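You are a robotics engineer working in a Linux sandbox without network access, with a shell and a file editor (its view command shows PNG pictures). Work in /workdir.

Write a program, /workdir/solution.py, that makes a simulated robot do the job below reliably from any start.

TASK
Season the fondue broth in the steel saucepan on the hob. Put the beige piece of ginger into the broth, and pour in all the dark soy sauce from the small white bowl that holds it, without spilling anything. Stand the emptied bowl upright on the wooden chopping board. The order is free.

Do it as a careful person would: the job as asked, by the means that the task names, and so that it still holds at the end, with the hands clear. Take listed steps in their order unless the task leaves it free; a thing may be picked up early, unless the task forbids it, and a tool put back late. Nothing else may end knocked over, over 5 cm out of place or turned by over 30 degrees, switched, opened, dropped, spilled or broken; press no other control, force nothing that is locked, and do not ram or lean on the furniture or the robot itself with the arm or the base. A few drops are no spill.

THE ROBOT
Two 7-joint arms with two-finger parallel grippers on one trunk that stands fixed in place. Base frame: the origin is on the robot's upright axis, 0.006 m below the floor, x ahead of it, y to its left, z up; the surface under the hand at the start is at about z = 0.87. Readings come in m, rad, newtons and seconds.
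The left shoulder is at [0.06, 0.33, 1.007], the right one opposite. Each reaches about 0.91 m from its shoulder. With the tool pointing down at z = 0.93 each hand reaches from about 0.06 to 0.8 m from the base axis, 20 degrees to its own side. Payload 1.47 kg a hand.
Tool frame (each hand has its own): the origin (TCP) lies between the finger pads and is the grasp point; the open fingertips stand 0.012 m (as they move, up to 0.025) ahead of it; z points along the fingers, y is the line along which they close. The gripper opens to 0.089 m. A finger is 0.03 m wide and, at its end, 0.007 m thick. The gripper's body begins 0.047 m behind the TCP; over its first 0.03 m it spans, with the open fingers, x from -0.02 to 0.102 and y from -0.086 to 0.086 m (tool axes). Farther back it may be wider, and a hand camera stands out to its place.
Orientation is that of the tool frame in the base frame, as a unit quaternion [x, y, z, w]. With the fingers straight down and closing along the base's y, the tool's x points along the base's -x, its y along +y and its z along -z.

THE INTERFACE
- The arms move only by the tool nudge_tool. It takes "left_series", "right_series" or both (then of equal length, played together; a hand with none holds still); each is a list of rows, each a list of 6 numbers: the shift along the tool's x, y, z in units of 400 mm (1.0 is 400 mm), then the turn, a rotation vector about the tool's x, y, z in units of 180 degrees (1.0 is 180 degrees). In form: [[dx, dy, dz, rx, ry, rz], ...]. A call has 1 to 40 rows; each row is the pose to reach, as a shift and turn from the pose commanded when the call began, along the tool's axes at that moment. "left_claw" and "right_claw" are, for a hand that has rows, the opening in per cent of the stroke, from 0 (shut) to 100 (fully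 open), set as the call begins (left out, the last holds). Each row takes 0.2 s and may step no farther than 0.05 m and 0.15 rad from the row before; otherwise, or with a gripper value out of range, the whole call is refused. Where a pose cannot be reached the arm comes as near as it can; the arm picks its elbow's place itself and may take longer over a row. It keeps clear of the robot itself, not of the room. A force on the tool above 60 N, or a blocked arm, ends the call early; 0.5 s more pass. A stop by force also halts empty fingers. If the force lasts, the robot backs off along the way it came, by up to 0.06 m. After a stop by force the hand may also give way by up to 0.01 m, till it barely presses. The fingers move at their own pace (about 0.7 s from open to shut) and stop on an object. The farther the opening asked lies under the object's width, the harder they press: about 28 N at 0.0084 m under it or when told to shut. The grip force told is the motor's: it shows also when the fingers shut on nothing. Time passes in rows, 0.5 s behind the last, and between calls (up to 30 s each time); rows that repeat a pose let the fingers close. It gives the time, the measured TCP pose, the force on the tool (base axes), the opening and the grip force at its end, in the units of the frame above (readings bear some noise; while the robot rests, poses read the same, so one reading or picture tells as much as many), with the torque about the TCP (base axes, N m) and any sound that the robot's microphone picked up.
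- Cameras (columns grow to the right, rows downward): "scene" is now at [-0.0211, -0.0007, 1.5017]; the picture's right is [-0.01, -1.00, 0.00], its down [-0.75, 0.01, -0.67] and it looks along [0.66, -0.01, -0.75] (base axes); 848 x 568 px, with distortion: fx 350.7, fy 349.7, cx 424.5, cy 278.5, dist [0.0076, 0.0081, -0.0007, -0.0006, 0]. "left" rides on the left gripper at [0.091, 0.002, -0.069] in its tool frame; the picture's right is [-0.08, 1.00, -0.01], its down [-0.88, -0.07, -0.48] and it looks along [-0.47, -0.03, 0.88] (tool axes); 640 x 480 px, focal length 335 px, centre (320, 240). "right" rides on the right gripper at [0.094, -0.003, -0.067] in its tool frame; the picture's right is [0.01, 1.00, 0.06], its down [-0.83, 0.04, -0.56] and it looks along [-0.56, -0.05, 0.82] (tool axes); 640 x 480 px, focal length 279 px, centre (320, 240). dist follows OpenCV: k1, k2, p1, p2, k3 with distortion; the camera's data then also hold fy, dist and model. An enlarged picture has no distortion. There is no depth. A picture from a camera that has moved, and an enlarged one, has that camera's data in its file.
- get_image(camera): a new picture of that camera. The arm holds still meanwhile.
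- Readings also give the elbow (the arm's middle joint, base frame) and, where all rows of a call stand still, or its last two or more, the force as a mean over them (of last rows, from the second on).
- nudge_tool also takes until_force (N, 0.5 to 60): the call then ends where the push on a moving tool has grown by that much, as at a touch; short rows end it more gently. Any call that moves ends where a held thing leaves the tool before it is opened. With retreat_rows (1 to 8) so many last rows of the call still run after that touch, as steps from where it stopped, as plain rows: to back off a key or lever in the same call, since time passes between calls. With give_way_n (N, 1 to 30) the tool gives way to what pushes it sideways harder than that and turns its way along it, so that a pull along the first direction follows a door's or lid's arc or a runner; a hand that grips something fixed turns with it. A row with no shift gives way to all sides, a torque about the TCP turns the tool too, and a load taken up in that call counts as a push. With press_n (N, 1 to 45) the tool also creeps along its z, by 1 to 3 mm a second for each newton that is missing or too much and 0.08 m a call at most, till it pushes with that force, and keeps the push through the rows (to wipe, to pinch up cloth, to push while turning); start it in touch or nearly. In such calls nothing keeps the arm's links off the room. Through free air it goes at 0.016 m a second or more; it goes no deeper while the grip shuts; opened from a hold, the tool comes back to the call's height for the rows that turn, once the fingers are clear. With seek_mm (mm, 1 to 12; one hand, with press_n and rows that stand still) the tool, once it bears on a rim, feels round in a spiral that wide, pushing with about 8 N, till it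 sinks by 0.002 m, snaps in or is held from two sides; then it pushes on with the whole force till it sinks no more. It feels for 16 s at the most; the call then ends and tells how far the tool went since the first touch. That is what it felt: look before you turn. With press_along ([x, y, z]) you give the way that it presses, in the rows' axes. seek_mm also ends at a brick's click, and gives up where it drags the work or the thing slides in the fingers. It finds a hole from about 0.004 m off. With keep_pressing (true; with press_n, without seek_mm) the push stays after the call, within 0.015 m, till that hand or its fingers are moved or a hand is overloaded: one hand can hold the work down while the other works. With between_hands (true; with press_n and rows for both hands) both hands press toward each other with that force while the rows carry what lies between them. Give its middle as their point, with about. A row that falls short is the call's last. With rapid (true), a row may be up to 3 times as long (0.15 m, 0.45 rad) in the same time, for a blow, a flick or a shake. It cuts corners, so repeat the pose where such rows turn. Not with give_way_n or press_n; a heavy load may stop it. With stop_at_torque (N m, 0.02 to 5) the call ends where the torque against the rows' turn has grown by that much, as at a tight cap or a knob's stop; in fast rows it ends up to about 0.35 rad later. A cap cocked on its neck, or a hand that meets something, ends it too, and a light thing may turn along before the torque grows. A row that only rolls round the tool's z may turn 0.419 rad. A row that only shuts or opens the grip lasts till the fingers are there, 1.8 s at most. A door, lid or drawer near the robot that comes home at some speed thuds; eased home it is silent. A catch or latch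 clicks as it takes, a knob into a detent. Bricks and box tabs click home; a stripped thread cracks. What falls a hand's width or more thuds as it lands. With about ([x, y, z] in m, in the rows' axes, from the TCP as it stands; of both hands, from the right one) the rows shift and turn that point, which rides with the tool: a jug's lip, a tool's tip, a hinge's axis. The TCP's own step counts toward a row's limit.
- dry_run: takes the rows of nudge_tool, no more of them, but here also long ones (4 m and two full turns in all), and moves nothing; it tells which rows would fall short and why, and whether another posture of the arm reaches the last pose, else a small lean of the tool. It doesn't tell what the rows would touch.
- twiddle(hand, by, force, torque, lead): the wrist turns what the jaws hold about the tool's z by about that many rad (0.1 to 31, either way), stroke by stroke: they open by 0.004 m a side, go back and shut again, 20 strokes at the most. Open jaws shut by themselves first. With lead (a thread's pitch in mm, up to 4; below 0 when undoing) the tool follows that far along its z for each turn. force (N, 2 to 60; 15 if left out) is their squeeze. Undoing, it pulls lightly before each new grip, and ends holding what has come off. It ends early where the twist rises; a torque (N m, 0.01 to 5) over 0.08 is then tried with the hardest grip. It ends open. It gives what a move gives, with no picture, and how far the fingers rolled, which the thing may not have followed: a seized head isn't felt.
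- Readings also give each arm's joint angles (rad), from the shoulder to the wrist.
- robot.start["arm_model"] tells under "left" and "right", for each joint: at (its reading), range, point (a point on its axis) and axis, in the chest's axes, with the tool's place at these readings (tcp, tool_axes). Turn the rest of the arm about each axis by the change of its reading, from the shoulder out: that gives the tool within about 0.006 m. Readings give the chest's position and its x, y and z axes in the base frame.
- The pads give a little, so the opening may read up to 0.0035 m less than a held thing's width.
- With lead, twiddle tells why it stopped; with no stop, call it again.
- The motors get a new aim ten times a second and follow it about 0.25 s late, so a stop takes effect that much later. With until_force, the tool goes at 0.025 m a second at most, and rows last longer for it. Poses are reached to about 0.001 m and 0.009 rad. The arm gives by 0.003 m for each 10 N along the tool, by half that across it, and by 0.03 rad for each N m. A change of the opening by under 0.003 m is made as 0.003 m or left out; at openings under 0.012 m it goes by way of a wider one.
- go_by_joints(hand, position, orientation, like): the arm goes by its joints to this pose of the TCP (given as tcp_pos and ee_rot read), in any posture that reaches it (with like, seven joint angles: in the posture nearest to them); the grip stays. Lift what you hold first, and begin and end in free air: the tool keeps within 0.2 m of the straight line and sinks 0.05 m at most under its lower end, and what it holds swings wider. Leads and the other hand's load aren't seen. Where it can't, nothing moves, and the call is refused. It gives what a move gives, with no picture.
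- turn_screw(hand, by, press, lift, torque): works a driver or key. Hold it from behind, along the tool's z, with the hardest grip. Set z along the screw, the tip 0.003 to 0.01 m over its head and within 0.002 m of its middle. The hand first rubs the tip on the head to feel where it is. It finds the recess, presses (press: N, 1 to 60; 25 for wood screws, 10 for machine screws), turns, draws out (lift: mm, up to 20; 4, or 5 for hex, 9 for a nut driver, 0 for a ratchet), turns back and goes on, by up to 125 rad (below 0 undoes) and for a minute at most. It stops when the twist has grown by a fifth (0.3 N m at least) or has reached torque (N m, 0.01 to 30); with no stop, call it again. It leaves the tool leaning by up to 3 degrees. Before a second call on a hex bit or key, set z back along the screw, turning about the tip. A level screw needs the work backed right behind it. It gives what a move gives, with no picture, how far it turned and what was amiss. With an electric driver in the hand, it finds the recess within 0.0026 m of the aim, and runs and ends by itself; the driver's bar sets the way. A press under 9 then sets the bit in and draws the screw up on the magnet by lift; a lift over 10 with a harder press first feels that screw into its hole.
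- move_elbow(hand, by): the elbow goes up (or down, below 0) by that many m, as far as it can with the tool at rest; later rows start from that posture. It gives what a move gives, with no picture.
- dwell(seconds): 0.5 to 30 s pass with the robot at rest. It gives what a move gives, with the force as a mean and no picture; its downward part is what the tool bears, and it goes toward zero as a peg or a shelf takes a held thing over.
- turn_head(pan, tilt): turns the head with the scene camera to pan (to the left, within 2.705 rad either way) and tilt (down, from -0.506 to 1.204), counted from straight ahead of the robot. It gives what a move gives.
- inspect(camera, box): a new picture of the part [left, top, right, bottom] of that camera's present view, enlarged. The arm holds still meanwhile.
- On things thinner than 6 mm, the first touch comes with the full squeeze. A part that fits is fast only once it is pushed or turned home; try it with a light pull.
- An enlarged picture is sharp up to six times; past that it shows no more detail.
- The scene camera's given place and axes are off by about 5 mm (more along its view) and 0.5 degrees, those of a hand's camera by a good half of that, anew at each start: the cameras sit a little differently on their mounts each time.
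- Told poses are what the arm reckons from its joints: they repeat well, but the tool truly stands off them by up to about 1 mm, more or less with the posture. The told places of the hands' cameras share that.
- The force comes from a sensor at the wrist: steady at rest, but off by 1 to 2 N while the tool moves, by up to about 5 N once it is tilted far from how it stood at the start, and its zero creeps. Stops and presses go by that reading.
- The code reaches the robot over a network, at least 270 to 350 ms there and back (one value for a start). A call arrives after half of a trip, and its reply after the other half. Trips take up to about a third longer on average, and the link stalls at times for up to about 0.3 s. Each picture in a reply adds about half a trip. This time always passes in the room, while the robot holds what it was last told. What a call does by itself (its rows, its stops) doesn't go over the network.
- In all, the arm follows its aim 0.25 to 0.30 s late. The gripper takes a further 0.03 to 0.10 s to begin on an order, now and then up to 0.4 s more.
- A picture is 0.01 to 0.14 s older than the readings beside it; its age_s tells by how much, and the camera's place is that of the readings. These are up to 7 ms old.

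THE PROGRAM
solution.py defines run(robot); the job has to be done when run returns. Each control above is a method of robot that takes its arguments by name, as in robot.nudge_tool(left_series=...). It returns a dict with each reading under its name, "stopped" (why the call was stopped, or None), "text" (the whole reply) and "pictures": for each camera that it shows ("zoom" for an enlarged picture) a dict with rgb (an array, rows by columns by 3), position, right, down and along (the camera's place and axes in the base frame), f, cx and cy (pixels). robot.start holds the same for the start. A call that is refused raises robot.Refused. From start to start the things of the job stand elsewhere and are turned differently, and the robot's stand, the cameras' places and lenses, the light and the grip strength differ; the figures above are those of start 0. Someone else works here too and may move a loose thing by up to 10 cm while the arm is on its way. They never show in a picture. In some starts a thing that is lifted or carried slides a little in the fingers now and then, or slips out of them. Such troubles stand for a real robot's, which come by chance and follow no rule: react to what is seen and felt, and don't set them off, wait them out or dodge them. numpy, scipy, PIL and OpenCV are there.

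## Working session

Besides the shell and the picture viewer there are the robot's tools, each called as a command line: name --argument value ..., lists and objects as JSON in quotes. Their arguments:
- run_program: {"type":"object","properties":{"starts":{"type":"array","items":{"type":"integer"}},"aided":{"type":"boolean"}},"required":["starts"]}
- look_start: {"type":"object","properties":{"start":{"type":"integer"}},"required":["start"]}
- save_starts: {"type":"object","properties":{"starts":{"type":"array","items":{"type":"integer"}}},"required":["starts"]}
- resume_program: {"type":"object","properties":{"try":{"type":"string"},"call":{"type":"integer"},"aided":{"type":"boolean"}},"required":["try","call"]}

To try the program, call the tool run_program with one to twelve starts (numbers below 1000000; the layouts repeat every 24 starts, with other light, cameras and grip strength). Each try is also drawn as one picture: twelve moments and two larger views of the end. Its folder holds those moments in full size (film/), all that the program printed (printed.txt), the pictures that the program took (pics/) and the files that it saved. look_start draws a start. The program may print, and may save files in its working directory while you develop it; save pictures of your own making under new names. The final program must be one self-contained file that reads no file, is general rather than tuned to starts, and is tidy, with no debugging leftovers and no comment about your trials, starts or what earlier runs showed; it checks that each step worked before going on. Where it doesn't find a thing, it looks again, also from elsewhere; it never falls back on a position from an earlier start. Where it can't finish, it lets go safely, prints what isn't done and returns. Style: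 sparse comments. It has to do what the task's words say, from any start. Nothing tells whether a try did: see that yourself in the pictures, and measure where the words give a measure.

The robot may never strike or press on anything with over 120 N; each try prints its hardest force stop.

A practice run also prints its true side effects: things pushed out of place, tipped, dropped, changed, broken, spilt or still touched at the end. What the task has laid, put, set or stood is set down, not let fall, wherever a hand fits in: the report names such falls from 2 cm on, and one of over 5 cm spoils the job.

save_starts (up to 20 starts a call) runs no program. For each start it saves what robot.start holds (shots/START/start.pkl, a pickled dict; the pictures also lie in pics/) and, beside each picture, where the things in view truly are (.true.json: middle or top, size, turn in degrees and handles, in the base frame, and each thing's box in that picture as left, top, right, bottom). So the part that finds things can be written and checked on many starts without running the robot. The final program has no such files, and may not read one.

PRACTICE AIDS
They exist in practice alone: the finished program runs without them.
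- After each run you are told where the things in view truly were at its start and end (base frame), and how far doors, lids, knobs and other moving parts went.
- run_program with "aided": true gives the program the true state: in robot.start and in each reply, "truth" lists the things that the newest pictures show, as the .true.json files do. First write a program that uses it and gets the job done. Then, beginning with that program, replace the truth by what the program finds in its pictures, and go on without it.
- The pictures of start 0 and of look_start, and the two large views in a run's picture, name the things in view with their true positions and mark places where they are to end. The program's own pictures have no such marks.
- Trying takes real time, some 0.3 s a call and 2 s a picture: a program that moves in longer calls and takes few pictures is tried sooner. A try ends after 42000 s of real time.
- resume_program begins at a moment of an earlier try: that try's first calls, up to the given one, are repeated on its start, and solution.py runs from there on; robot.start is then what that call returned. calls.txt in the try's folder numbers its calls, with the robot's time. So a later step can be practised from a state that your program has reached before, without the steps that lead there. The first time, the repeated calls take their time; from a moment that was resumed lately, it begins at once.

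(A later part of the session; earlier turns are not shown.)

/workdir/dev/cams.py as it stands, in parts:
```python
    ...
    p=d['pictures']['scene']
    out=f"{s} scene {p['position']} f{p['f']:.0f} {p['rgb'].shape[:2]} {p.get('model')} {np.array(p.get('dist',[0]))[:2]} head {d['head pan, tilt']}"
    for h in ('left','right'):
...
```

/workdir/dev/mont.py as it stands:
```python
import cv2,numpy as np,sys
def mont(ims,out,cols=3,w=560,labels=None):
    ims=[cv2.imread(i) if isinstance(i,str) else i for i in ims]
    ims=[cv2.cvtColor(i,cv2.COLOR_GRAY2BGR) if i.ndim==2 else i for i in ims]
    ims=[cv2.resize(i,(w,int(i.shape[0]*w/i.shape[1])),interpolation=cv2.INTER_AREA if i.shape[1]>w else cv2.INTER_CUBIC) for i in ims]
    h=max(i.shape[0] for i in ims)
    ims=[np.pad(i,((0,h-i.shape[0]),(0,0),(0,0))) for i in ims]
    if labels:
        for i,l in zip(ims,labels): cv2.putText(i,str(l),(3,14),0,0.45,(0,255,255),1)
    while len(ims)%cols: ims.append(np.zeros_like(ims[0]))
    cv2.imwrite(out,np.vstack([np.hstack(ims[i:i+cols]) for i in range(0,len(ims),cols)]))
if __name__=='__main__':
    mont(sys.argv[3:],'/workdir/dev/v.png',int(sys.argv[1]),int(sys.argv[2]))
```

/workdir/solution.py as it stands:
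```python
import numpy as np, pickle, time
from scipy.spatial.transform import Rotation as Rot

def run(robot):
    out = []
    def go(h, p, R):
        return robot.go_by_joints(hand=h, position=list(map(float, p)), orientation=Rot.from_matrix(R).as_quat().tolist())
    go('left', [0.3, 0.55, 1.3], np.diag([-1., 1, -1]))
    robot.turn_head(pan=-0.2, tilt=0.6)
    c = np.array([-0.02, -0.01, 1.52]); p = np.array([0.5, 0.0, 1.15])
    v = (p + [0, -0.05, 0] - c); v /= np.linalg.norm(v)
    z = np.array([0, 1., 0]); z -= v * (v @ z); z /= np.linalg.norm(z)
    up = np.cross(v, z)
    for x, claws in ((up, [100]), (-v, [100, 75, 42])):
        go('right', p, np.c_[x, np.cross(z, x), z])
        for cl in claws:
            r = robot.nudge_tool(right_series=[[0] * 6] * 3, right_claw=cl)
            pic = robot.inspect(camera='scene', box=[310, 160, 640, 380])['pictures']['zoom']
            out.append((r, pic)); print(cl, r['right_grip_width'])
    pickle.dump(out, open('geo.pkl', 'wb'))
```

run_program --starts '[16]'

```text
start 16: the program ran to its end; ended at 24 s after 12 calls; force stops 0; side effects: none; picture: runs/004_start16/film.png
truly, at the start (base frame, m): ginger piece middle [0.645, -0.17, 0.855], turned -95.0 degrees; saucepan middle [0.592, 0.205, 0.878], turned 115.0 degrees; small sauce bowl middle [0.737, -0.104, 0.861], turned -119.0 degrees; chopping board top [0.646, -0.256, 0.844], turned -95.0 degrees; three zone key middle [0.312, 0.151, 0.829], slid to -0.0 (shut 0.0, open 0.001); four zone key middle [0.309, 0.109, 0.829], slid to -0.0 (shut 0.0, open 0.001); two zone key middle [0.314, 0.193, 0.829], slid to -0.0 (shut 0.0, open 0.001); one zone key middle [0.316, 0.236, 0.829], slid to -0.0 (shut 0.0, open 0.001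)
truly, at the end (base frame, m): ginger piece middle [0.645, -0.17, 0.855], turned -95.0 degrees; saucepan middle [0.592, 0.205, 0.878], turned 115.0 degrees; small sauce bowl middle [0.737, -0.104, 0.861], turned -119.0 degrees; chopping board top [0.646, -0.256, 0.844], turned -95.0 degrees; teaspoon middle [0.609, -0.096, 0.851], turned -15.0 degrees; spring onion middle [0.542, -0.178, 0.852], turned -95.0 degrees; spring onion middle [0.577, -0.2, 0.852], turned -95.0 degrees; four zone key middle [0.309, 0.109, 0.829], slid to -0.0 (shut 0.0, open 0.001); three zone key middle [0.312, 0.151, 0.829], slid to -0.0 (shut 0.0, open 0.001); two zone key middle [0.314, 0.193, 0.829], slid to -0.0 (shut 0.0, open 0.001); spring onion leaf middle [0.595, -0.288, 0.847], turned to 0.0 degrees (shut -70.0, open 70.0); tea towel middle [0.345, -0.228, 0.826], its own corners [[0.231, -0.366, 0.825], [0.236, -0.366, 0.827], [0.235, -0.359, 0.828], [0.236, -0.355, 0.83]], 26% lying open; spring onion leaf middle [0.587, -0.294, 0.848], turned to 0.0 degrees (shut -70.0, open 70.0); oak chopping board middle [0.646, -0.256, 0.834], turned -95.0 degrees; spring onion leaf middle [0.631, -0.281, 0.848], turned to 0.0 degrees (shut -70.0, open 70.0); one zone key middle [0.316, 0.236, 0.829], slid to -0.0 (shut 0.0, open 0.001)
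truly, parts that move: three zone key slides from 0 (shut) to 1 (open) mm: -0 at the start, -0 to -0 on the way, -0 at the end; four zone key slides from 0 (shut) to 1 (open) mm: -0 at the start, -0 to -0 on the way, -0 at the end; two zone key slides from 0 (shut) to 1 (open) mm: -0 at the start, -0 to -0 on the way, -0 at the end; one zone key slides from 0 (shut) to 1 (open) mm: -0 at the start, -0 to -0 on the way, -0 at the end; spring onion leaf turns from -70 (shut) to 70 (open) degrees: 0 at the start, 0 to 0 on the way, 0 at the end; spring onion leaf turns from -70 (shut) to 70 (open) degrees: 0 at the start, 0 to 0 on the way, 0 at the end; spring onion leaf turns from -70 (shut) to 70 (open) degrees: 0 at the start, 0 to 0 on the way, 0 at the end
100 0.0889
100 0.0889
75 0.0668
42 0.0369
```

```bash
cd /workdir; cat > dev/geo.py <<'E'
import pickle,numpy as np,cv2
from mont import mont
from scipy.spatial.transform import Rotation as Rot
o=pickle.load(open('../runs/004_start16/geo.pkl','rb'));ims=[]
for k,(r,p) in enumerate(o):
    R=Rot.from_quat(r['right_ee_rot']).as_matrix();t=np.array(r['right_tcp_pos'])
    s=0.0005
    Z,A=np.meshgrid(np.arange(0.04,-0.32,-s),np.arange(0.12,-0.12,-s))
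    P=t+Z[...,None]*R[:,2]+A[...,None]*R[:,0 if k==0 else 1]-p['position']
    d=P@p['along'];u=p['cx']+p['f']*(P@p['right'])/d;v=p['cy']+p['f']*(P@p['down'])/d
    im=cv2.remap(p['rgb'][...,::-1].copy(),u.astype('f4'),v.astype('f4'),1)
    im=(255*(im/255)**0.7).astype('u1')
    g=im.copy()
    for i in range(0,im.shape[1],40): cv2.line(g,(i,0),(i,999),(0,255,255));cv2.putText(im,str(4-i//20),(i+1,10),0,0.4,(0,0,255))
    for i in range(0,im.shape[0],40): cv2.line(g,(0,i),(999,i),(0,255,255));cv2.putText(im,str(12-i//20),(1,i-2),0,0.4,(0,0,255))
    ims.append(cv2.addWeighted(im,0.75,g,0.25,0))
mont(ims,'v.png',2,720)
E
cd dev; python3 geo.py
```

```text
(no output)
```

View /workdir/dev/v.png

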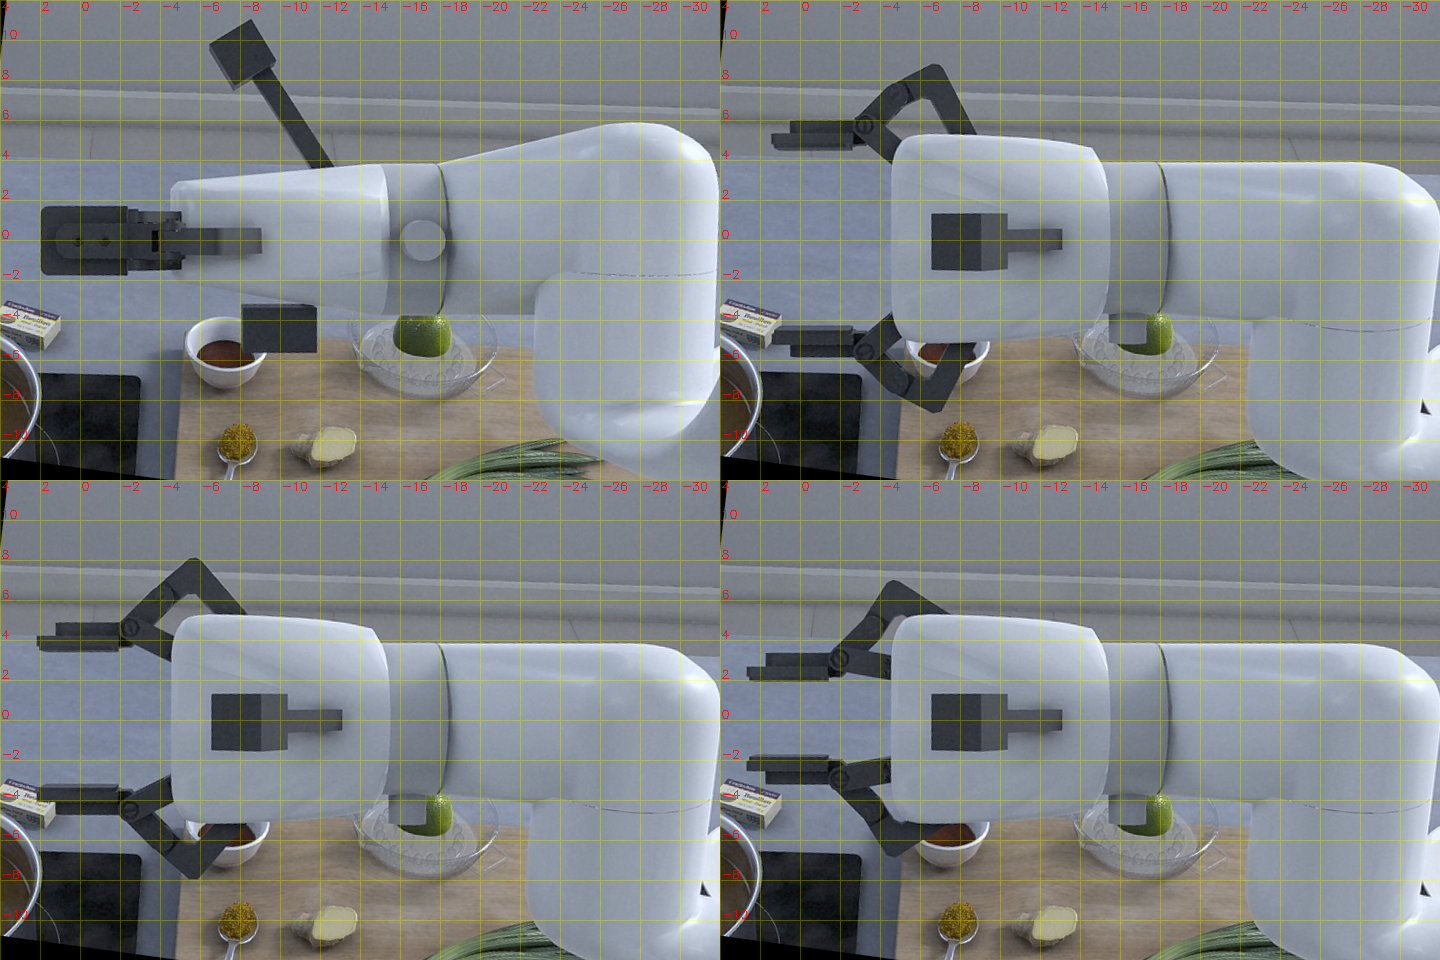

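```bash
cd /workdir; mkdir -p src; cat > src/a_geom.py <<'E'
"""Put the ginger into the broth, pour the soy sauce in, stand the bowl on the board.

A pose is (x, y, z, heading, lean, roll): the fingers lean from straight down toward
the heading, and at roll 0 the hand camera is on top.
"""
from itertools import product
from types import SimpleNamespace as Thing

import cv2
import numpy as np
from scipy import ndimage, optimize
from scipy.spatial import cKDTree
from scipy.spatial.transform import Rotation

SIDE = {"left": 1, "right": -1}
STROKE = 0.089
UP = np.array([0.0, 0.0, 1.0])


class Trouble(Exception):
    """A step did not work."""


# ---------------------------------------------------------------- poses and arm model

def make_pose(point, heading, lean, roll=0.0):
    return np.array([*point, heading, lean, roll], float)


def shifted(pose, shift):
    return pose + np.r_[shift, 0, 0, 0]


def axes_of(pose):
    angles = np.asarray(pose)[..., 3:] * [1, -1, 1] + [0, np.pi, np.pi]
    return Rotation.from_euler("ZYZ", angles.reshape(-1, 3)).as_matrix().reshape(*angles.shape, 3)


def level(angle):
    return np.stack([np.cos(angle), np.sin(angle), np.zeros_like(angle)], -1)


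def apart(points, centre):
    """Distance seen from above."""
    return np.linalg.norm(np.asarray(points)[..., :2] - centre[:2], axis=-1)


def resample(path, step, turn, ease=False):
    """Poses along a path of waypoints, at most step (m) and turn (rad) apart."""
    path = np.asarray(path)
    legs = np.diff(path, axis=0)
    effort = np.maximum(np.linalg.norm(legs[:, :3], axis=1) / step, np.abs(legs[:, 3:]).sum(1) / turn)
    knots = np.r_[0, np.cumsum(effort + 1e-6)]
    pace = np.ones(int(knots[-1]) + 1)
    if ease:
        pace = np.convolve(pace, np.ones(4))
    marks = np.cumsum(pace) / pace.sum() * knots[-1]
    return np.stack([np.interp(marks, knots, column) for column in path.T], 1)


def fingertip(width):
    """How far the fingertips stand ahead of the TCP."""
    return np.interp(width, [0.035, 0.05, 0.067, STROKE], [0.025, 0.0235, 0.02, 0.012])


def hand_spheres(width):
    """The hand as spheres (x, y, z, radius) in the tool frame."""
    tip = fingertip(width)
    knuckle = np.array([0, width / 2 + 0.011, tip - 0.047, 0.014])
    crank = np.array([0, 0.046 + 0.35 * width, -0.035 - 0.37 * width, 0.012])
    half = [(x, width / 2 + 0.006, tip - z, 0.008) for x in (-0.009, 0.009) for z in (0.007, 0.02, 0.033)]
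    half += [knuckle, (knuckle + crank) / 2, crank, (0, 0.058, -0.075, 0.012)]
    half += [(0, 0.027, -0.068, 0.028), (0, 0.022, -0.1, 0.032), (0, 0.016, -0.13, 0.036)]
    middle = [(0, 0, -0.068, 0.028), (0, 0, -0.17, 0.048), (0, 0, -0.22, 0.045), (0, 0, -0.27, 0.05),
              (0.094, 0, -0.08, 0.024), (0.06, 0, -0.108, 0.014), (-0.043, 0, -0.1, 0.024)]
    return np.vstack([half, np.multiply(half, [1, -1, 1, 1]), middle])


def placed(spheres, poses):
    """Centres of tool-frame spheres at the poses."""
    return np.asarray(poses)[..., None, :3] + spheres[:, :3] @ np.swapaxes(axes_of(poses), -1, -2)


class Arm:
    """Kinematics of one arm, for many postures at once."""

    def __init__(self, start, hand):
        model = start["arm_model"][hand]
        chest, axes = np.array(start["chest position"]), np.array(start["chest axes"])
        self.at = np.array(model["at"])
        self.low, self.high = np.array(model["range"]).T
        self.points = chest + np.array(model["point"]) @ axes
        self.axes = np.array(model["axis"]) @ axes
        self.tcp = chest + np.array(model["tcp"]) @ axes
        self.tool = Rotation.from_quat(start[hand + "_ee_rot"]).as_matrix()
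        self.shoulder = self.points[0]
        self.span = sum(np.linalg.norm(self.points[3] - self.points[i]) for i in (0, 5))

    def heading_to(self, point):
        return np.arctan2(point[..., 1] - self.shoulder[1], point[..., 0] - self.shoulder[0])

    def forward(self, joints):
        turn, shift = np.tile(np.eye(3), (len(joints), 1, 1)), 0
        points, axes = [], []
        for point, axis, angle in zip(self.points, self.axes, (joints - self.at).T):
            points.append(turn @ point + shift)
            axes.append(turn @ axis)
            turn = turn @ Rotation.from_rotvec(angle[:, None] * axis).as_matrix()
            shift = points[-1] - turn @ point
        return np.stack(points, 1), np.stack(axes, 1), turn @ self.tcp + shift, turn @ self.tool

    def solve(self, poses):
        """Elbow-up joint angles, and the reserve of reach (m; below 0 is out of reach)."""
        wanted = axes_of(poses)
        heading = self.heading_to(poses[:, :3] - 0.25 * wanted[:, :, 2])
        sense = self.axes[0, 2]
        joints = np.tile([0, 0.2, 0, 2.2, 0, 0, 0], (len(poses), 1))
        joints[:, 0] = sense * heading
        joints[:, 5] = 0.7 - poses[:, 4]
        joints[:, 6] = sense * (poses[:, 5] + heading - poses[:, 3])
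        for pull in [0.5] * 15 + [0] * 10:
            points, axes, tcp, tool = self.forward(joints)
            twist = Rotation.from_matrix(wanted @ tool.transpose(0, 2, 1)).as_rotvec()
            error = np.c_[poses[:, :3] - tcp, 0.3 * twist]
            jacobian = np.concatenate([np.cross(axes, tcp[:, None] - points), 0.3 * axes], 2)
            rise = pull * np.cross(axes, points[:, 3:4] - points)[..., 2] * (np.arange(7) < 3)
            rest = error - np.einsum("nj,njk->nk", rise, jacobian)
            gram = jacobian.transpose(0, 2, 1) @ jacobian + 2e-4 * np.eye(6)
            step = rise + (jacobian @ np.linalg.solve(gram, rest[..., None]))[..., 0]
            step /= np.maximum(1, np.abs(step).max(1, keepdims=True) / 0.3)
            joints = np.clip(joints + step, self.low + 0.1, self.high - [0.1, 0.1, 0.1, 0.22, 0.1, 0.1, 0.1])
        reserve = self.span - np.linalg.norm(points[:, 5] - self.shoulder, axis=1)
        miss = np.linalg.norm(error, axis=1)
        return joints, np.where(miss > 0.001, -miss, reserve)

    def links(self, joints):
        """Centres and radii of spheres that cover the arm."""
        points, axes = self.forward(joints)[:2]
        elbow, wrist, bulge = points[:, 3], points[:, 5], -0.065 * axes[:, 5]
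        forearm = elbow - wrist
        centres = [wrist, wrist + bulge, wrist + bulge + 0.18 * forearm, wrist + bulge / 2 + 0.35 * forearm,
                   wrist + 0.5 * forearm, wrist + 0.65 * forearm, wrist + 0.8 * forearm, elbow,
                   0.65 * elbow + 0.35 * self.shoulder]
        return np.stack(centres, 1), np.array([0.05, 0.05, 0.045, 0.06, 0.06, 0.065, 0.075, 0.085, 0.075])
E
cat > src/c_plan.py <<'E'


# ---------------------------------------------------------------- planning

def shortfall(value, wanted):
    """0 where a margin is as wanted, 1 where it is gone, more beyond."""
    return np.maximum(1 - value / wanted, 0) ** 2


def pan_distance(points, pan):
    """Distance to the pan's wall and to the broth in it."""
    out = apart(points, pan.centre) - pan.radius
    wall = np.hypot(np.maximum(np.abs(out) - 0.004, 0), np.maximum(points[..., 2] - pan.centre[2], 0))
    return np.where(out < 0, np.minimum(wall, points[..., 2] - pan.broth + 0.02), wall)


def bowl_spheres(bowl, lean):
    """The bowl as spheres in the frame of a tool that holds it across the rim."""
    ring = level(np.arange(12) * np.pi / 6)
    centres = np.vstack([ring * (bowl.radius - 0.005) - 0.003 * UP,
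                         ring * 0.6 * bowl.radius - (bowl.height - 0.01) * UP])
    return np.c_[centres @ axes_of(make_pose(UP, 0, lean)), np.full(24, 0.008)]


def pouring_path(bowl, pan, lean, slant, heading, inset):
    """Poses that tip the bowl over a lip, slant off straight ahead, kept above one spot in the pan."""
    tilts = np.radians(np.linspace(0, POUR_TILT, 15))
    upright = axes_of(make_pose(UP, 0, lean))
    gravity = (np.sin(tilts)[:, None] * level(slant) - np.cos(tilts)[:, None] * UP) @ upright
    path = np.zeros((len(tilts), 6))
    path[:, 3] = heading
    path[:, 4] = np.arccos(gravity[:, 2])
    path[:, 5] = np.arctan2(gravity[:, 1], -gravity[:, 0])
    lip = bowl.radius * level(slant) @ upright
    path[:, :3] = pan.centre - inset * level(heading) - axes_of(path) @ lip
    # Whatever is not well inside the rim has to stay above it, and so above the pan's handle.
    spheres = np.vstack([hand_spheres(2 * bowl.radius), bowl_spheres(bowl, lean)])
    centres = placed(spheres, path)
    inside = pan.radius - 0.02 - apart(centres, pan.centre) - spheres[:, 3]
    floor = pan.centre[2] + 0.015 - np.clip(inside, 0, 0.02)
    rise = np.maximum((floor + spheres[:, 3] - centres[..., 2]).max(1), 0.005)
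    rise[0] = max(rise[0], bowl.height + 0.025)
    path[:, 2] += rise
    return path


class Planner:
    """Chooses poses within reach that keep clear of what has been seen."""

    def __init__(self, start):
        self.arms = {hand: Arm(start, hand) for hand in SIDE}
        self.obstacles = cKDTree(np.zeros((1, 3)))
        self.pan = None

    def gap(self, centres, radii):
        distance = np.minimum(self.obstacles.query(centres, distance_upper_bound=0.14)[0], 0.14)
        if self.pan:
            distance = np.minimum(distance, pan_distance(centres, self.pan))
        return (distance - radii).min(-1)

    def cost(self, hand, paths, spheres, margin=0.02):
        """Risk of each path; 1 and more means a touch or a pose out of reach."""
        paths = np.asarray(paths)
        poses, arm = paths.reshape(-1, 6), self.arms[hand]
        joints, reserve = arm.solve(poses)
        risks = [0.5 * shortfall(reserve, 0.04) + np.where(reserve < 0.006, 20 - 100 * reserve, 0),
                 2 * shortfall(self.gap(*arm.links(joints)), 0.04),
                 shortfall(self.gap(placed(spheres, poses), spheres[:, 3]), margin)]
        return sum(risk.reshape(paths.shape[:2]).max(1) for risk in risks)

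    def ranked(self, hand, options, spheres, margin=0.02):
        """Options (extra cost, path), the best first."""
        extras, paths = zip(*options)
        costs = self.cost(hand, paths, spheres, margin) + extras
        return [Thing(cost=costs[i], path=np.array(paths[i])) for i in np.argsort(costs)]

    def route(self, hand, start, goal, spheres):
        """Waypoints up, across and down, no higher than needed."""
        options = []
        for lift in np.arange(0, 0.3, 0.02):
            across = np.linspace(start, goal, 16)
            across[:, 2] = max(start[2], goal[2]) + lift
            options.append((lift, across))
        options.append((-0.01, np.linspace(start, goal, 16)))
        across = self.ranked(hand, options, spheres, 0.025)[0].path
        return [across[0], across[-1], goal]

    def bowl_grasps(self, hand, bowl, lean):
        ahead = self.arms[hand].heading_to(bowl.centre)
        options = []
        for turn in np.radians(np.arange(-60, 61, 7.5)):
            pose = make_pose(bowl.centre - 0.002 * UP, ahead + turn, lean)
            options.append((0.15 * turn ** 2, [shifted(pose, rise * UP) for rise in (0.06, 0.03, 0)]))
        return self.ranked(hand, options, hand_spheres(STROKE), 0.012)

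    def pours(self, hand, bowl, lean):
        ahead = self.arms[hand].heading_to(self.pan.centre)
        options = []
        for slant, turn, inset in product(np.radians([-36, -26, 26, 36]), np.radians([-30, -15, 0, 15, 30]),
                                          (0, 0.015, 0.03)):
            extra = 0.5 * abs(slant) + 0.2 * turn ** 2 + 300 * inset ** 2
            options.append((extra, pouring_path(bowl, self.pan, lean, slant, ahead + turn, inset)))
        return self.ranked(hand, options, hand_spheres(2 * bowl.radius), 0.015)

    def ginger_grasps(self, hand, ginger):
        ahead = self.arms[hand].heading_to(ginger.centre)
        grasps = []
        for turn in np.radians(np.arange(-110, 111, 10)):
            across = level(ahead + turn + np.pi / 2)
            extent = (ginger.points - ginger.centre) @ across
            width = np.ptp(extent)
            middle = ginger.centre + across * (extent.max() + extent.min()) / 2
            opening = min(width + 0.02, STROKE)
            options = []
            for lean in np.radians([0, 12, 24, 36]):
                middle[2] = ginger.foot + 0.003 + fingertip(width) * np.cos(lean) + 0.015 * np.sin(lean)
                pose = make_pose(middle - 0.012 * np.sin(lean) * level(ahead + turn), ahead + turn, lean)
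                extra = 60 * (width - ginger.width) + lean ** 2 + 0.03 * turn ** 2
                options.append((extra, [shifted(pose, rise * UP) for rise in (0.05, 0.025, 0)]))
            grasp = self.ranked(hand, options, hand_spheres(opening), 0.008)[0]
            grasp.width, grasp.opening = width, opening
            grasps.append(grasp)
        return sorted(grasps, key=lambda grasp: grasp.cost)

    def dips(self, hand, width):
        """Ways down into the pan that end with the fingertips just over the broth."""
        pan = self.pan
        ahead = self.arms[hand].heading_to(pan.centre)
        options = []
        for lean, turn, inset in product(np.radians([10, 20, 30, 38, 46]), np.radians([-50, -25, 0, 25, 50]),
                                         (0, 0.012, 0.024, 0.036)):
            pose = make_pose(pan.centre - inset * level(ahead + turn), ahead + turn, lean)
            low = pan.broth + 0.006 + fingertip(width) * np.cos(lean) + 0.015 * np.sin(lean) - pan.centre[2]
            extra = 0.2 * lean ** 2 + 0.1 * turn ** 2 + inset
            options.append((extra, [shifted(pose, rise * UP) for rise in np.linspace(0.06, low, 4)]))
        return self.ranked(hand, options, hand_spheres(width + 0.015))
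E
sed -i 's/^STROKE = 0.089/STROKE = 0.089\nPOUR_TILT = 112/' src/a_geom.py
cat > src/x_aided.py <<'E'


class Job:
    def __init__(self, robot):
        self.robot = robot
        self.state = robot.start
        self.plan = Planner(robot.start)
        self.pose = {}

    def rows(self, hand, poses):
        here = np.array(self.state[hand + "_tcp_pos"])
        axes = Rotation.from_quat(self.state[hand + "_ee_rot"]).as_matrix()
        turns = Rotation.from_matrix(axes.T @ axes_of(poses)).as_rotvec()
        return np.c_[(poses[:, :3] - here) @ axes / 0.4, turns / np.pi].tolist()

    def move(self, hand, path, speed=0.2, spin=0.65, opening=None, **options):
        poses = resample([self.pose[hand], *path], 0.2 * speed, 0.2 * spin, ease=True)
        if opening is not None:
            options[hand + "_claw"] = float(np.clip(100 * opening / STROKE, 0, 100))
        for part in np.array_split(poses, (len(poses) + 39) // 40):
            self.state = self.robot.nudge_tool(**{hand + "_series": self.rows(hand, part)}, **options)
            self.pose[hand] = part[-1]
            q, res = self.plan.arms[hand].solve(part[-1:])
            log('move', hand, part[-1], len(part), 'err', 1000 * (self.state[hand + '_tcp_pos'] - part[-1, :3]), 'w', self.state[hand + '_grip_width'], self.state[hand + '_force'], self.state['stopped'])
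            log('    q', np.array(self.state[hand + '_joint angles']), q[0], res, [l for l in self.state['text'].split('\n') if not l.startswith(('left', 'right', 'chest', 'head'))])
            if self.state["stopped"]:
                self.pose[hand][:3] = self.state[hand + "_tcp_pos"]
                return self.state["stopped"]

    def travel(self, hand, goal, spheres, **kw):
        return self.move(hand, self.plan.route(hand, self.pose[hand], goal, spheres), **kw)

    def pic(self, cam):
        r = self.robot.get_image(camera=cam)
        for t in r.get('truth', []):
            self.T[t['name']] = t
            if t['name'] in ('ginger piece', 'small sauce bowl'):
                log('   truth', {k: v for k, v in t.items() if k not in ('box', 'size')})
        return r['pictures'][cam]

    def look(self, hand, p, z):
        h = self.plan.arms[hand].heading_to(p)
        base = make_pose([p[0], p[1], z + 0.11] - 0.08 * level(h), h, 0.6)
        for d in (0.025 * level(h + np.pi / 2), -0.025 * level(h + np.pi / 2), -0.045 * level(h)):
            self.travel(hand, shifted(base, d), hand_spheres(STROKE), opening=STROKE)
            self.pic(hand)

    def run(self):
        robot = self.robot
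        self.T = T = {t['name']: t for t in robot.start['truth']}
        for hand, side in SIDE.items():
            self.pose[hand] = p = make_pose([0.36, 0.25 * side, 1.3], 0, 0.42)
            self.state = robot.go_by_joints(hand=hand, position=p[:3].tolist(), orientation=Rotation.from_matrix(axes_of(p)).as_quat().tolist(), like=self.plan.arms[hand].solve(p[None])[0][0].tolist())
        park = {h: make_pose([0.34, 0.42 * s, 1.28], 0.3 * s, 0.42) for h, s in SIDE.items()}
        for hand, side in SIDE.items():
            for x in np.linspace(0.36, 0.62, 5):
                self.move(hand, [make_pose([x, 0.25 * side, 1.3], 0, 0.42)])
                self.pic(hand)
            self.move(hand, [park[hand]])
        t = T['saucepan']; r = t['size'][1] / 2
        c = np.array(t['centre']) - (t['size'][0] / 2 - r) * level(np.radians(t['yaw'])); c[2] = t['foot_top_z'][1] - 0.003
        self.plan.pan = pan = Thing(centre=c, radius=r - 0.003, broth=c[2] - 0.04)
        pts = [np.zeros((1, 3))]
        for n in ('washing-up liquid bottle', 'lime half'):
            if n in T:
                t = T[n]
                pts += [t['centre'] * (1 - UP) + 0.03 * level(np.arange(12.) / 2) + z * UP for z in np.arange(*t['foot_top_z'], 0.01)]
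        self.plan.obstacles = cKDTree(np.vstack(pts))
        zb = T['chopping board']['top'][2]
        def ginger():
            t = T['ginger piece']; a = np.arange(36) * np.pi / 18; y = np.radians(t['yaw'])
            return Thing(centre=np.array(t['centre']), foot=t['foot_top_z'][0], width=t['size'][1], points=t['centre'] + np.outer(np.cos(a), level(y)) * t['size'][0] / 2 + np.outer(np.sin(a), level(y + np.pi / 2)) * t['size'][1] / 2)
        def bowl():
            t = T['small sauce bowl']
            return Thing(centre=np.r_[t['centre'][:2], t['foot_top_z'][1]], radius=t['size'][1] / 2, height=t['size'][2])
        g = ginger()
        cs = {h: (self.plan.ginger_grasps(h, g)[0].cost, self.plan.dips(h, g.width)[0].cost) for h in SIDE}
        log(cs); hand = min(cs, key=lambda h: sum(cs[h]))
        self.look(hand, g.centre, zb)
        if sum(cs[hand]) < 10:
            g = ginger(); gr = self.plan.ginger_grasps(hand, g)[0]
            self.travel(hand, gr.path[0], hand_spheres(gr.opening), opening=gr.opening)
            self.pic(hand)
            self.move(hand, [gr.path[-1]], speed=0.03, until_force=5)
            self.move(hand, [self.pose[hand]], opening=0)
            self.move(hand, [gr.path[0]], speed=0.08)
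            self.pic(hand)
            d = self.plan.dips(hand, gr.width)[0]
            self.travel(hand, d.path[0], hand_spheres(gr.opening))
            self.pic(hand)
            self.move(hand, [d.path[-1]], speed=0.08)
            self.pic(hand)
            self.move(hand, [self.pose[hand]], opening=gr.width + 0.015)
            self.move(hand, [d.path[0]], speed=0.08)
            self.pic(hand)
        b = bowl()
        cs = {(h, l): (self.plan.bowl_grasps(h, b, l)[0].cost, self.plan.pours(h, b, l)[0].cost, (l - 0.95) ** 2) for h in SIDE for l in (0.65, 0.8, 0.95, 1.05)}
        log(cs); h2, lean = min(cs, key=lambda h: sum(cs[h]))
        if h2 != hand:
            self.travel(hand, park[hand], hand_spheres(STROKE))
        hand = h2
        self.look(hand, b.centre, zb)
        b = bowl(); gr = self.plan.bowl_grasps(hand, b, lean)[0]
        self.travel(hand, gr.path[0], hand_spheres(STROKE))
        self.pic(hand)
        self.move(hand, [gr.path[-1]], speed=0.03, until_force=5)
        self.pic(hand)
        self.move(hand, [self.pose[hand]], opening=2 * b.radius - 0.012)
        self.move(hand, [gr.path[0]], speed=0.06)
        self.pic(hand)
        sp = np.vstack([hand_spheres(2 * b.radius), bowl_spheres(b, lean)])
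        po = self.plan.pours(hand, b, lean)[0]
        log(po.path)
        self.travel(hand, po.path[0], sp, speed=0.1)
        self.pic(hand)
        log(robot.dry_run(**{hand + '_series': self.rows(hand, po.path)})['text'])
        s = robot.start['pictures']['scene']; v = pan.centre - s['position']
        u = np.array([v @ s['right'], v @ s['down']]) / (v @ s['along']) * s['f'] + [s['cx'], s['cy']]
        for a, e in ((1, 7), (7, 9), (9, 11), (11, 13), (13, 15)):
            self.move(hand, po.path[a:e], speed=0.06, spin=0.5)
            self.pic(hand)
            robot.inspect(camera='scene', box=[int(u[0] - 90), int(u[1] - 75), int(u[0] + 90), int(u[1] + 45)])
        robot.dwell(seconds=2)
        self.move(hand, po.path[::-1])
        self.pic(hand)
        self.travel(hand, gr.path[0], sp)
        self.move(hand, [shifted(gr.path[-1], -0.004 * UP)], speed=0.03, until_force=4)
        self.move(hand, [self.pose[hand]], opening=STROKE)
        self.move(hand, [gr.path[0]], speed=0.08)
        self.pic(hand)
        self.travel(hand, park[hand], hand_spheres(STROKE))


def run(robot):
    Job(robot).run()
E
cat > src/z_debug.py <<'E'


np.set_printoptions(precision=3, suppress=True, linewidth=200, legacy='1.25')
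def log(*a):
    with open('log.txt', 'a') as f:
        print(*a, file=f)
E
cat src/a_geom.py src/c_plan.py src/x_aided.py src/z_debug.py > solution.py
cat > dev/t1.py <<'E'
import sys,pickle,time; sys.path.insert(0,'/workdir')
from solution import *
s=pickle.load(open('/workdir/shots/0/start.pkl','rb'))
P=Planner(s)
print(P.arms['right'].solve(np.array([make_pose([0.6256,-0.2913,0.9926],0.1,0.6),make_pose([0.6664,-0.1411,0.9688],0.3,1.1),make_pose([0.62,-0.25,1.3],0,0.42),make_pose([0.36,-0.25,1.3],0,0.42)])))
P.pan=Thing(centre=np.array([0.70,0.159,0.974]),radius=0.092,broth=0.93)
b=Thing(centre=np.array([0.796,-0.101,0.927]),radius=0.033,height=0.035)
t=time.time()
for h in SIDE:
    for l in (0.65,0.8,0.95,1.05):
        print(h,l,P.bowl_grasps(h,b,l)[0].cost,P.pours(h,b,l)[0].cost)
    d=P.dips(h,0.035)[0];print(d.cost,d.path[-1])
print(time.time()-t)
p=P.pours('right',b,0.95)[0].path
print(np.c_[p,*P.arms['right'].solve(p)])
E
python3 dev/t1.py
```

```text
(array([[ 0.019, -0.021,  0.049,  2.247,  0.062,  0.316, -0.084],
       [ 0.307,  0.315, -0.003,  2.296,  0.005, -0.569, -0.001],
       [ 0.186,  0.235, -0.018,  0.899, -0.064,  1.593,  0.154],
       [ 0.381, -0.623,  0.002,  1.737, -0.152,  1.634,  0.343]]), array([0.255, 0.268, 0.02 , 0.139]))
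left 0.65 21.274353226080173 0.22689280275926285
left 0.8 0.13830310369439242 0.22689280275926285
left 0.95 0.003006826204219733 0.22689280275926285
left 1.05 0.002570209479450353 0.22689280275926285
0.006092348395734172 [ 0.7    0.159  0.963 -0.261  0.175  0.   ]
right 0.65 0.0 21.554444299042427
right 0.8 0.0 0.8465402683482948
right 0.95 0.0 0.5715888830432618
right 1.05 0.0 0.46836738280718343
0.09997351083440145 [0.69  0.152 0.965 0.652 0.663 0.   ]
0.8340628147125244
[[ 0.655  0.149  1.034  0.652  0.95  -0.     0.748  0.514 -0.079  1.632  0.027  0.048  0.02   0.118]
 [ 0.655  0.151  1.02   0.652  0.84   0.11   0.727  0.541 -0.055  1.552 -0.004  0.21   0.153  0.104]
 [ 0.657  0.154  1.019  0.652  0.737  0.243  0.709  0.574 -0.032  1.432 -0.018  0.399  0.294  0.084]
 [ 0.659  0.158  1.017  0.652  0.645  0.409  0.701  0.631 -0.019  1.289 -0.02   0.577  0.459  0.063]
 [ 0.663  0.162  1.013  0.652  0.57   0.616  0.696  0.706 -0.012  1.132 -0.018  0.734  0.662  0.043]
 [ 0.668  0.165  1.009  0.652  0.518  0.867  0.693  0.789 -0.009  0.976 -0.015  0.858  0.91   0.027]
 [ 0.674  0.167  1.009  0.652  0.499  1.152  0.688  0.858 -0.007  0.848 -0.012  0.938  1.189  0.016]
 [ 0.681  0.167  1.009  0.652  0.514  1.439  0.681  0.869 -0.006  0.837 -0.01   0.921  1.469  0.015]
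 [ 0.685  0.164  1.009  0.652  0.561  1.696  0.674  0.821 -0.006  0.944 -0.008  0.814  1.719  0.024]
 [ 0.688  0.16   1.011  0.652  0.634  1.908  0.668  0.752 -0.005  1.098 -0.006  0.657  1.925  0.039]
 [ 0.689  0.156  1.012  0.652  0.724  2.079  0.662  0.689 -0.005  1.254 -0.003  0.473  2.088  0.058]
 [ 0.688  0.151  1.013  0.652  0.826  2.216  0.655  0.644 -0.002  1.395 -0.     0.277  2.218  0.078]
 [ 0.687  0.147  1.017  0.652  0.935  2.328  0.645  0.614  0.006  1.508 -0.001  0.084  2.326  0.096]
 [ 0.685  0.142  1.035  0.652  1.05   2.424  0.633  0.587  0.016  1.587 -0.011 -0.082  2.424  0.11 ]
 [ 0.684  0.138  1.051  0.652  1.168  2.507  0.623  0.576  0.021  1.645 -0.024 -0.247  2.515  0.121]]
```

run_program --starts '[16,0]' --aided true

```text
start 16: the program ran to its end; ended at 154 s after 83 calls; force stops 0; side effects: none; picture: runs/005_start16/film.png
truly, at the start (base frame, m): ginger piece middle [0.645, -0.17, 0.855], turned -95.0 degrees; saucepan middle [0.592, 0.205, 0.878], turned 115.0 degrees; small sauce bowl middle [0.737, -0.104, 0.861], turned -119.0 degrees; chopping board top [0.646, -0.256, 0.844], turned -95.0 degrees; three zone key middle [0.312, 0.151, 0.829], slid to -0.0 (shut 0.0, open 0.001); four zone key middle [0.309, 0.109, 0.829], slid to -0.0 (shut 0.0, open 0.001); two zone key middle [0.314, 0.193, 0.829], slid to -0.0 (shut 0.0, open 0.001); one zone key middle [0.316, 0.236, 0.829], slid to -0.0 (shut 0.0, open 0.001)
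truly, at the end (base frame, m): ginger piece middle [0.647, 0.116, 0.884], turned -151.0 degrees; saucepan middle [0.592, 0.205, 0.878], turned 115.0 degrees; small sauce bowl middle [0.738, -0.104, 0.861], turned -120.0 degrees; chopping board top [0.646, -0.256, 0.844], turned -95.0 degrees
truly, parts that move: three zone key slides from 0 (shut) to 1 (open) mm: -0 at the start, -0 to -0 on the way, -0 at the end; four zone key slides from 0 (shut) to 1 (open) mm: -0 at the start, -0 to -0 on the way, -0 at the end; two zone key slides from 0 (shut) to 1 (open) mm: -0 at the start, -0 to -0 on the way, -0 at the end; one zone key slides from 0 (shut) to 1 (open) mm: -0 at the start, -0 to -0 on the way, -0 at the end; spring onion leaf turns from -70 (shut) to 70 (open) degrees: 0 at the start, 0 to 0 on the way, 0 at the end; spring onion leaf turns from -70 (shut) to 70 (open) degrees: 0 at the start, 0 to 0 on the way, 0 at the end; spring onion leaf turns from -70 (shut) to 70 (open) degrees: 0 at the start, 0 to 0 on the way, 0 at the end; spring onion leaf turns from -70 (shut) to 70 (open) degrees: 0 at the start, 0 to 0 on the way, 0 at the end

start 0: the program ran to its end; ended at 161 s after 84 calls; force stops 0; side effects: none; picture: runs/005_start0/film.png
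truly, at the start (base frame, m): ginger piece middle [0.656, -0.291, 0.903], turned -75.0 degrees; saucepan middle [0.708, 0.252, 0.926], turned 85.0 degrees; small sauce bowl middle [0.796, -0.101, 0.909], turned -84.0 degrees; chopping board top [0.744, -0.216, 0.892], turned -84.0 degrees; lid middle [0.498, 0.292, 1.084], turned -92.0 degrees; washing-up liquid bottle middle [0.498, 0.292, 0.982], turned -92.0 degrees; four zone key middle [0.423, 0.156, 0.875], slid to -0.0 (shut 0.0, open 0.001); tea towel middle [0.438, -0.202, 0.873], its own corners [[0.316, -0.343, 0.871], [0.32, -0.342, 0.873], [0.32, -0.335, 0.874], [0.32, -0.331, 0.876]], 26% lying open; three zone key middle [0.426, 0.198, 0.875], slid to -0.0 (shut 0.0, open 0.001); two zone key middle [0.43, 0.239, 0.875], slid to -0.0 (shut 0.0, open 0.001); one zone key middle [0.433, 0.28, 0.875], slid to -0.0 (shut 0.0, open 0.001)
truly, at the end (base frame, m): ginger piece middle [0.684, 0.166, 0.932], turned 13.0 degrees; saucepan middle [0.708, 0.252, 0.926], turned 85.0 degrees; small sauce bowl middle [0.797, -0.101, 0.909], turned -84.0 degrees; chopping board top [0.744, -0.216, 0.892], turned -84.0 degrees; lid middle [0.498, 0.292, 1.084], turned -92.0 degrees; washing-up liquid bottle middle [0.498, 0.292, 0.982], turned -92.0 degrees; power key middle [0.445, 0.427, 0.875], slid to -0.0 (shut 0.0, open 0.001); minus key middle [0.441, 0.385, 0.875], slid to -0.0 (shut 0.0, open 0.001); plus key middle [0.438, 0.344, 0.875], slid to -0.0 (shut 0.0, open 0.001); one zone key middle [0.433, 0.28, 0.875], slid to -0.0 (shut 0.0, open 0.001)
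truly, parts that move: four zone key slides from 0 (shut) to 1 (open) mm: -0 at the start, -0 to -0 on the way, -0 at the end; three zone key slides from 0 (shut) to 1 (open) mm: -0 at the start, -0 to -0 on the way, -0 at the end; two zone key slides from 0 (shut) to 1 (open) mm: -0 at the start, -0 to -0 on the way, -0 at the end; one zone key slides from 0 (shut) to 1 (open) mm: -0 at the start, -0 to -0 on the way, -0 at the end; plus key slides from 0 (shut) to 1 (open) mm: -0 at the start, -0 to -0 on the way, -0 at the end; minus key slides from 0 (shut) to 1 (open) mm: -0 at the start, -0 to -0 on the way, -0 at the end; power key slides from 0 (shut) to 1 (open) mm: -0 at the start, -0 to -0 on the way, -0 at the end; spring onion leaf turns from -70 (shut) to 70 (open) degrees: 0 at the start, 0 to 0 on the way, 0 at the end
```

```bash
cd /workdir/runs/005_start16; ls pics | grep png | tr '\n' ' '; grep -v '^    q' log.txt | sed -n '32,200p' | cut -c1-190 | grep -v '^ \[' | awk '!s[$0]++'
```

```text
000_left.png 000_right.png 000_scene.png 005_left.png 007_left.png 010_left.png 012_left.png 015_left.png 019_right.png 021_right.png 024_right.png 026_right.png 029_right.png 033_right.png 035_right.png 038_right.png 041_right.png 046_right.png 049_right.png 051_right.png 055_right.png 058_right.png 060_right.png 063_right.png 065_right.png 068_right.png 072_right.png 075_right.png 079_right.png 080_zoom.png 082_right.png 083_zoom.png 086_right.png 087_zoom.png 089_right.png 090_zoom.png 093_right.png 094_zoom.png 098_right.png 104_right.png move right [ 0.34 -0.42  1.28 -0.3   0.42  0.  ] 12 err [-1.2  0.7 -0.9] w 0.0889 [-1.7, 0.6, 0.3] None
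{'left': (0.39004547810516543, 0.006092348395734172), 'right': (0.04475115044680432, 0.024369393582936688)}
move right [ 0.561 -0.167  0.954  0.267  0.6    0.   ] 15 err [ 0.061 -0.513 -0.6  ] w 0.0889 [-2.8, 0.8, 0.9] None
   truth {'name': 'ginger piece', 'centre': [0.645, -0.17, 0.855], 'yaw': -95.0, 'tilt': 0, 'foot_top_z': [0.844, 0.865]}
   truth {'name': 'small sauce bowl', 'centre': [0.737, -0.104, 0.861], 'yaw': -119.0, 'tilt': 0, 'foot_top_z': [0.844, 0.878]}
move right [ 0.574 -0.215  0.954  0.267  0.6    0.   ] 5 err [ 0.273 -0.484  0.4  ] w 0.0889 [-3.4, 1.4, 0.5] None
move right [ 0.524 -0.203  0.954  0.267  0.6    0.   ] 5 err [-0.427 -0.029 -0.3  ] w 0.0889 [-3.1, 0.8, 0.7] None
move right [ 0.645 -0.17   0.922  1.489  0.     0.   ] 18 err [1.  0.8 0.3] w 0.0549 [0.0, 0.2, 0.3] None
move right [ 0.645 -0.17   0.872  1.489  0.     0.   ] 12 err [-0.3  0.2  0.1] w 0.0549 [0.3, 0.0, -0.1] None
move right [ 0.645 -0.17   0.872  1.489  0.     0.   ] 4 err [0.1 0.2 0.2] w 0.0343 [-0.2, 0.0, 0.0] None
move right [ 0.645 -0.17   0.922  1.489  0.     0.   ] 7 err [ 0.2 -0.5  0. ] w 0.0343 [0.1, 0.0, -0.2] None
   truth {'name': 'ginger piece', 'centre': [0.645, -0.17, 0.904], 'yaw': -96.0, 'tilt': 1, 'foot_top_z': [0.894, 0.915]}
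move right [0.63  0.123 0.983 0.672 0.349 0.   ] 14 err [-1.936  0.168 -0.   ] w 0.0343 [-1.2, 0.3, 0.1] None
   truth {'name': 'ginger piece', 'centre': [0.633, 0.127, 0.966], 'yaw': -142.0, 'tilt': 20, 'foot_top_z': [0.948, 0.985]}
move right [0.63  0.123 0.918 0.672 0.349 0.   ] 8 err [ 0.864 -0.232 -1.123] w 0.0343 [-1.5, 0.5, 0.6] None
   truth {'name': 'ginger piece', 'centre': [0.635, 0.127, 0.9], 'yaw': -143.0, 'tilt': 20, 'foot_top_z': [0.882, 0.919]}
move right [0.63  0.123 0.918 0.672 0.349 0.   ] 4 err [-0.336 -0.232  0.277] w 0.0497 [-1.4, 0.2, 0.5] None
move right [0.63  0.123 0.983 0.672 0.349 0.   ] 8 err [0.264 0.168 0.1  ] w 0.0497 [-1.8, 1.0, 0.5] None
   truth {'name': 'ginger piece', 'centre': [0.631, 0.129, 0.883], 'yaw': 178.0, 'tilt': 10, 'foot_top_z': [0.868, 0.898]}
{('left', 0.65): (0.0, 0.22689280275926285, 0.08999999999999996), ('left', 0.8): (0.002688847144988861, 0.22689280275926285, 0.022499999999999975), ('left', 0.95): (0.010280837917801412, 0.2
move right [ 0.653 -0.106  0.954  0.322  0.6    0.   ] 9 err [ 0.1    0.316 -0.1  ] w 0.0889 [-3.1, 1.1, 1.0] None
move right [ 0.669 -0.153  0.954  0.322  0.6    0.   ] 5 err [-0.031 -0.256  0.4  ] w 0.0889 [-3.0, 1.0, 0.6] None
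move right [ 0.618 -0.144  0.954  0.322  0.6    0.   ] 5 err [-0.031 -0.322 -0.7  ] w 0.0889 [-3.2, 0.6, 0.6] None
move right [ 0.737 -0.104  0.936  0.322  0.95   0.   ] 7 err [0.8 0.  1.1] w 0.0889 [-5.0, 1.2, 0.8] None
move right [ 0.737 -0.104  0.876  0.322  0.95   0.   ] 14 err [-0.8  0.  -0.4] w 0.0889 [-5.1, 1.2, 0.8] None
move right [ 0.737 -0.104  0.876  0.322  0.95   0.   ] 4 err [ 0.2 -0.2 -0.3] w 0.0645 [-5.4, 1.3, 0.9] None
move right [ 0.737 -0.104  0.936  0.322  0.95   0.   ] 9 err [ 0.1 -0.4  0.7] w 0.0645 [-5.1, 1.3, -0.2] None
   truth {'name': 'small sauce bowl', 'centre': [0.738, -0.104, 0.922], 'yaw': -119.0, 'tilt': 0, 'foot_top_z': [0.905, 0.939]}
[[ 0.599  0.117  0.982  0.672  0.95  -0.   ]
move right [ 0.599  0.117  0.982  0.672  0.95  -0.   ] 19 err [ 0.305  0.696 -1.8  ] w 0.0645 [-5.1, 0.6, -0.2] None
   truth {'name': 'small sauce bowl', 'centre': [0.599, 0.118, 0.966], 'yaw': -99.0, 'tilt': 0, 'foot_top_z': [0.948, 0.983]}
every row is in reach
move right [0.614 0.138 0.956 0.672 0.369 1.125] 21 err [-0.73   0.422 -0.693] w 0.0645 [-1.5, 0.5, -0.4] None
   truth {'name': 'ginger piece', 'centre': [0.643, 0.117, 0.883], 'yaw': -154.0, 'tilt': 10, 'foot_top_z': [0.868, 0.898]}
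   truth {'name': 'small sauce bowl', 'centre': [0.606, 0.145, 0.946], 'yaw': -147.0, 'tilt': 48, 'foot_top_z': [0.903, 0.988]}
move right [0.628 0.137 0.957 0.672 0.422 1.851] 11 err [0.043 0.11  0.639] w 0.0645 [-2.0, 0.4, -0.4] None
   truth {'name': 'ginger piece', 'centre': [0.647, 0.116, 0.883], 'yaw': -151.0, 'tilt': 9, 'foot_top_z': [0.869, 0.898]}
   truth {'name': 'small sauce bowl', 'centre': [0.626, 0.15, 0.951], 'yaw': 179.0, 'tilt': 64, 'foot_top_z': [0.906, 0.995]}
move right [0.631 0.129 0.96  0.672 0.608 2.284] 10 err [0.129 0.25  0.386] w 0.0645 [-2.8, 0.8, -0.2] None
   truth {'name': 'ginger piece', 'centre': [0.647, 0.116, 0.884], 'yaw': -151.0, 'tilt': 10, 'foot_top_z': [0.868, 0.899]}
   truth {'name': 'small sauce bowl', 'centre': [0.635, 0.143, 0.956], 'yaw': 163.0, 'tilt': 80, 'foot_top_z': [0.912, 1.0]}
move right [0.629 0.12  0.966 0.672 0.842 2.517] 8 err [-0.232 -0.252 -0.565] w 0.0645 [-4.2, 0.9, 0.0] None
   truth {'name': 'small sauce bowl', 'centre': [0.635, 0.133, 0.966], 'yaw': 159.0, 'tilt': 96, 'foot_top_z': [0.923, 1.009]}
move right [0.624 0.113 0.999 0.672 1.093 2.666] 8 err [0.559 0.17  1.088] w 0.0645 [-5.4, 1.4, -0.4] None
   truth {'name': 'small sauce bowl', 'centre': [0.631, 0.125, 1.004], 'yaw': 161.0, 'tilt': 112, 'foot_top_z': [0.959, 1.049]}
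move right [ 0.599  0.117  0.982  0.672  0.95  -0.   ] 34 err [-0.095 -0.704 -0.8  ] w 0.0645 [-4.8, 0.8, -0.1] None
   truth {'name': 'small sauce bowl', 'centre': [0.599, 0.116, 0.967], 'yaw': -99.0, 'tilt': 0, 'foot_top_z': [0.95, 0.984]}
move right [ 0.737 -0.104  0.936  0.322  0.95   0.   ] 11 err [-0.5 -0.2  0.2] w 0.0645 [-5.1, 1.6, 0.1] None
move right [ 0.737 -0.104  0.872  0.322  0.95   0.   ] 14 err [0.8 0.3 3.9] w 0.0645 [-5.1, 1.2, 1.2] stopped in row 14 (right hand): the force on the tool changed by as much as was asked; t
move right [ 0.738 -0.104  0.876  0.322  0.95   0.   ] 4 err [-0.1 -0.2  0.1] w 0.0889 [-5.1, 0.8, 0.5] None
move right [ 0.737 -0.104  0.936  0.322  0.95   0.   ] 7 err [-0.6  0.5  0.8] w 0.0889 [-4.9, 1.5, 0.9] None
   truth {'name': 'small sauce bowl', 'centre': [0.738, -0.104, 0.861], 'yaw': -120.0, 'tilt': 0, 'foot_top_z': [0.844, 0.878]}
move right [ 0.34 -0.42  1.28 -0.3   0.42  0.  ] 19 err [-0.4 -1.2 -1.1] w 0.0889 [-1.6, 0.8, 0.2] None
```

```bash
cd /workdir/runs/005_start16/pics; python3 ../../../dev/mont.py 4 420 041_right.png 049_right.png 051_right.png 055_right.png 068_right.png 075_right.png 079_right.png 082_right.png 086_right.png 089_right.png 093_right.png 098_right.png 080_zoom.png 083_zoom.png 087_zoom.png 094_zoom.png
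```

```text
(no output)
```

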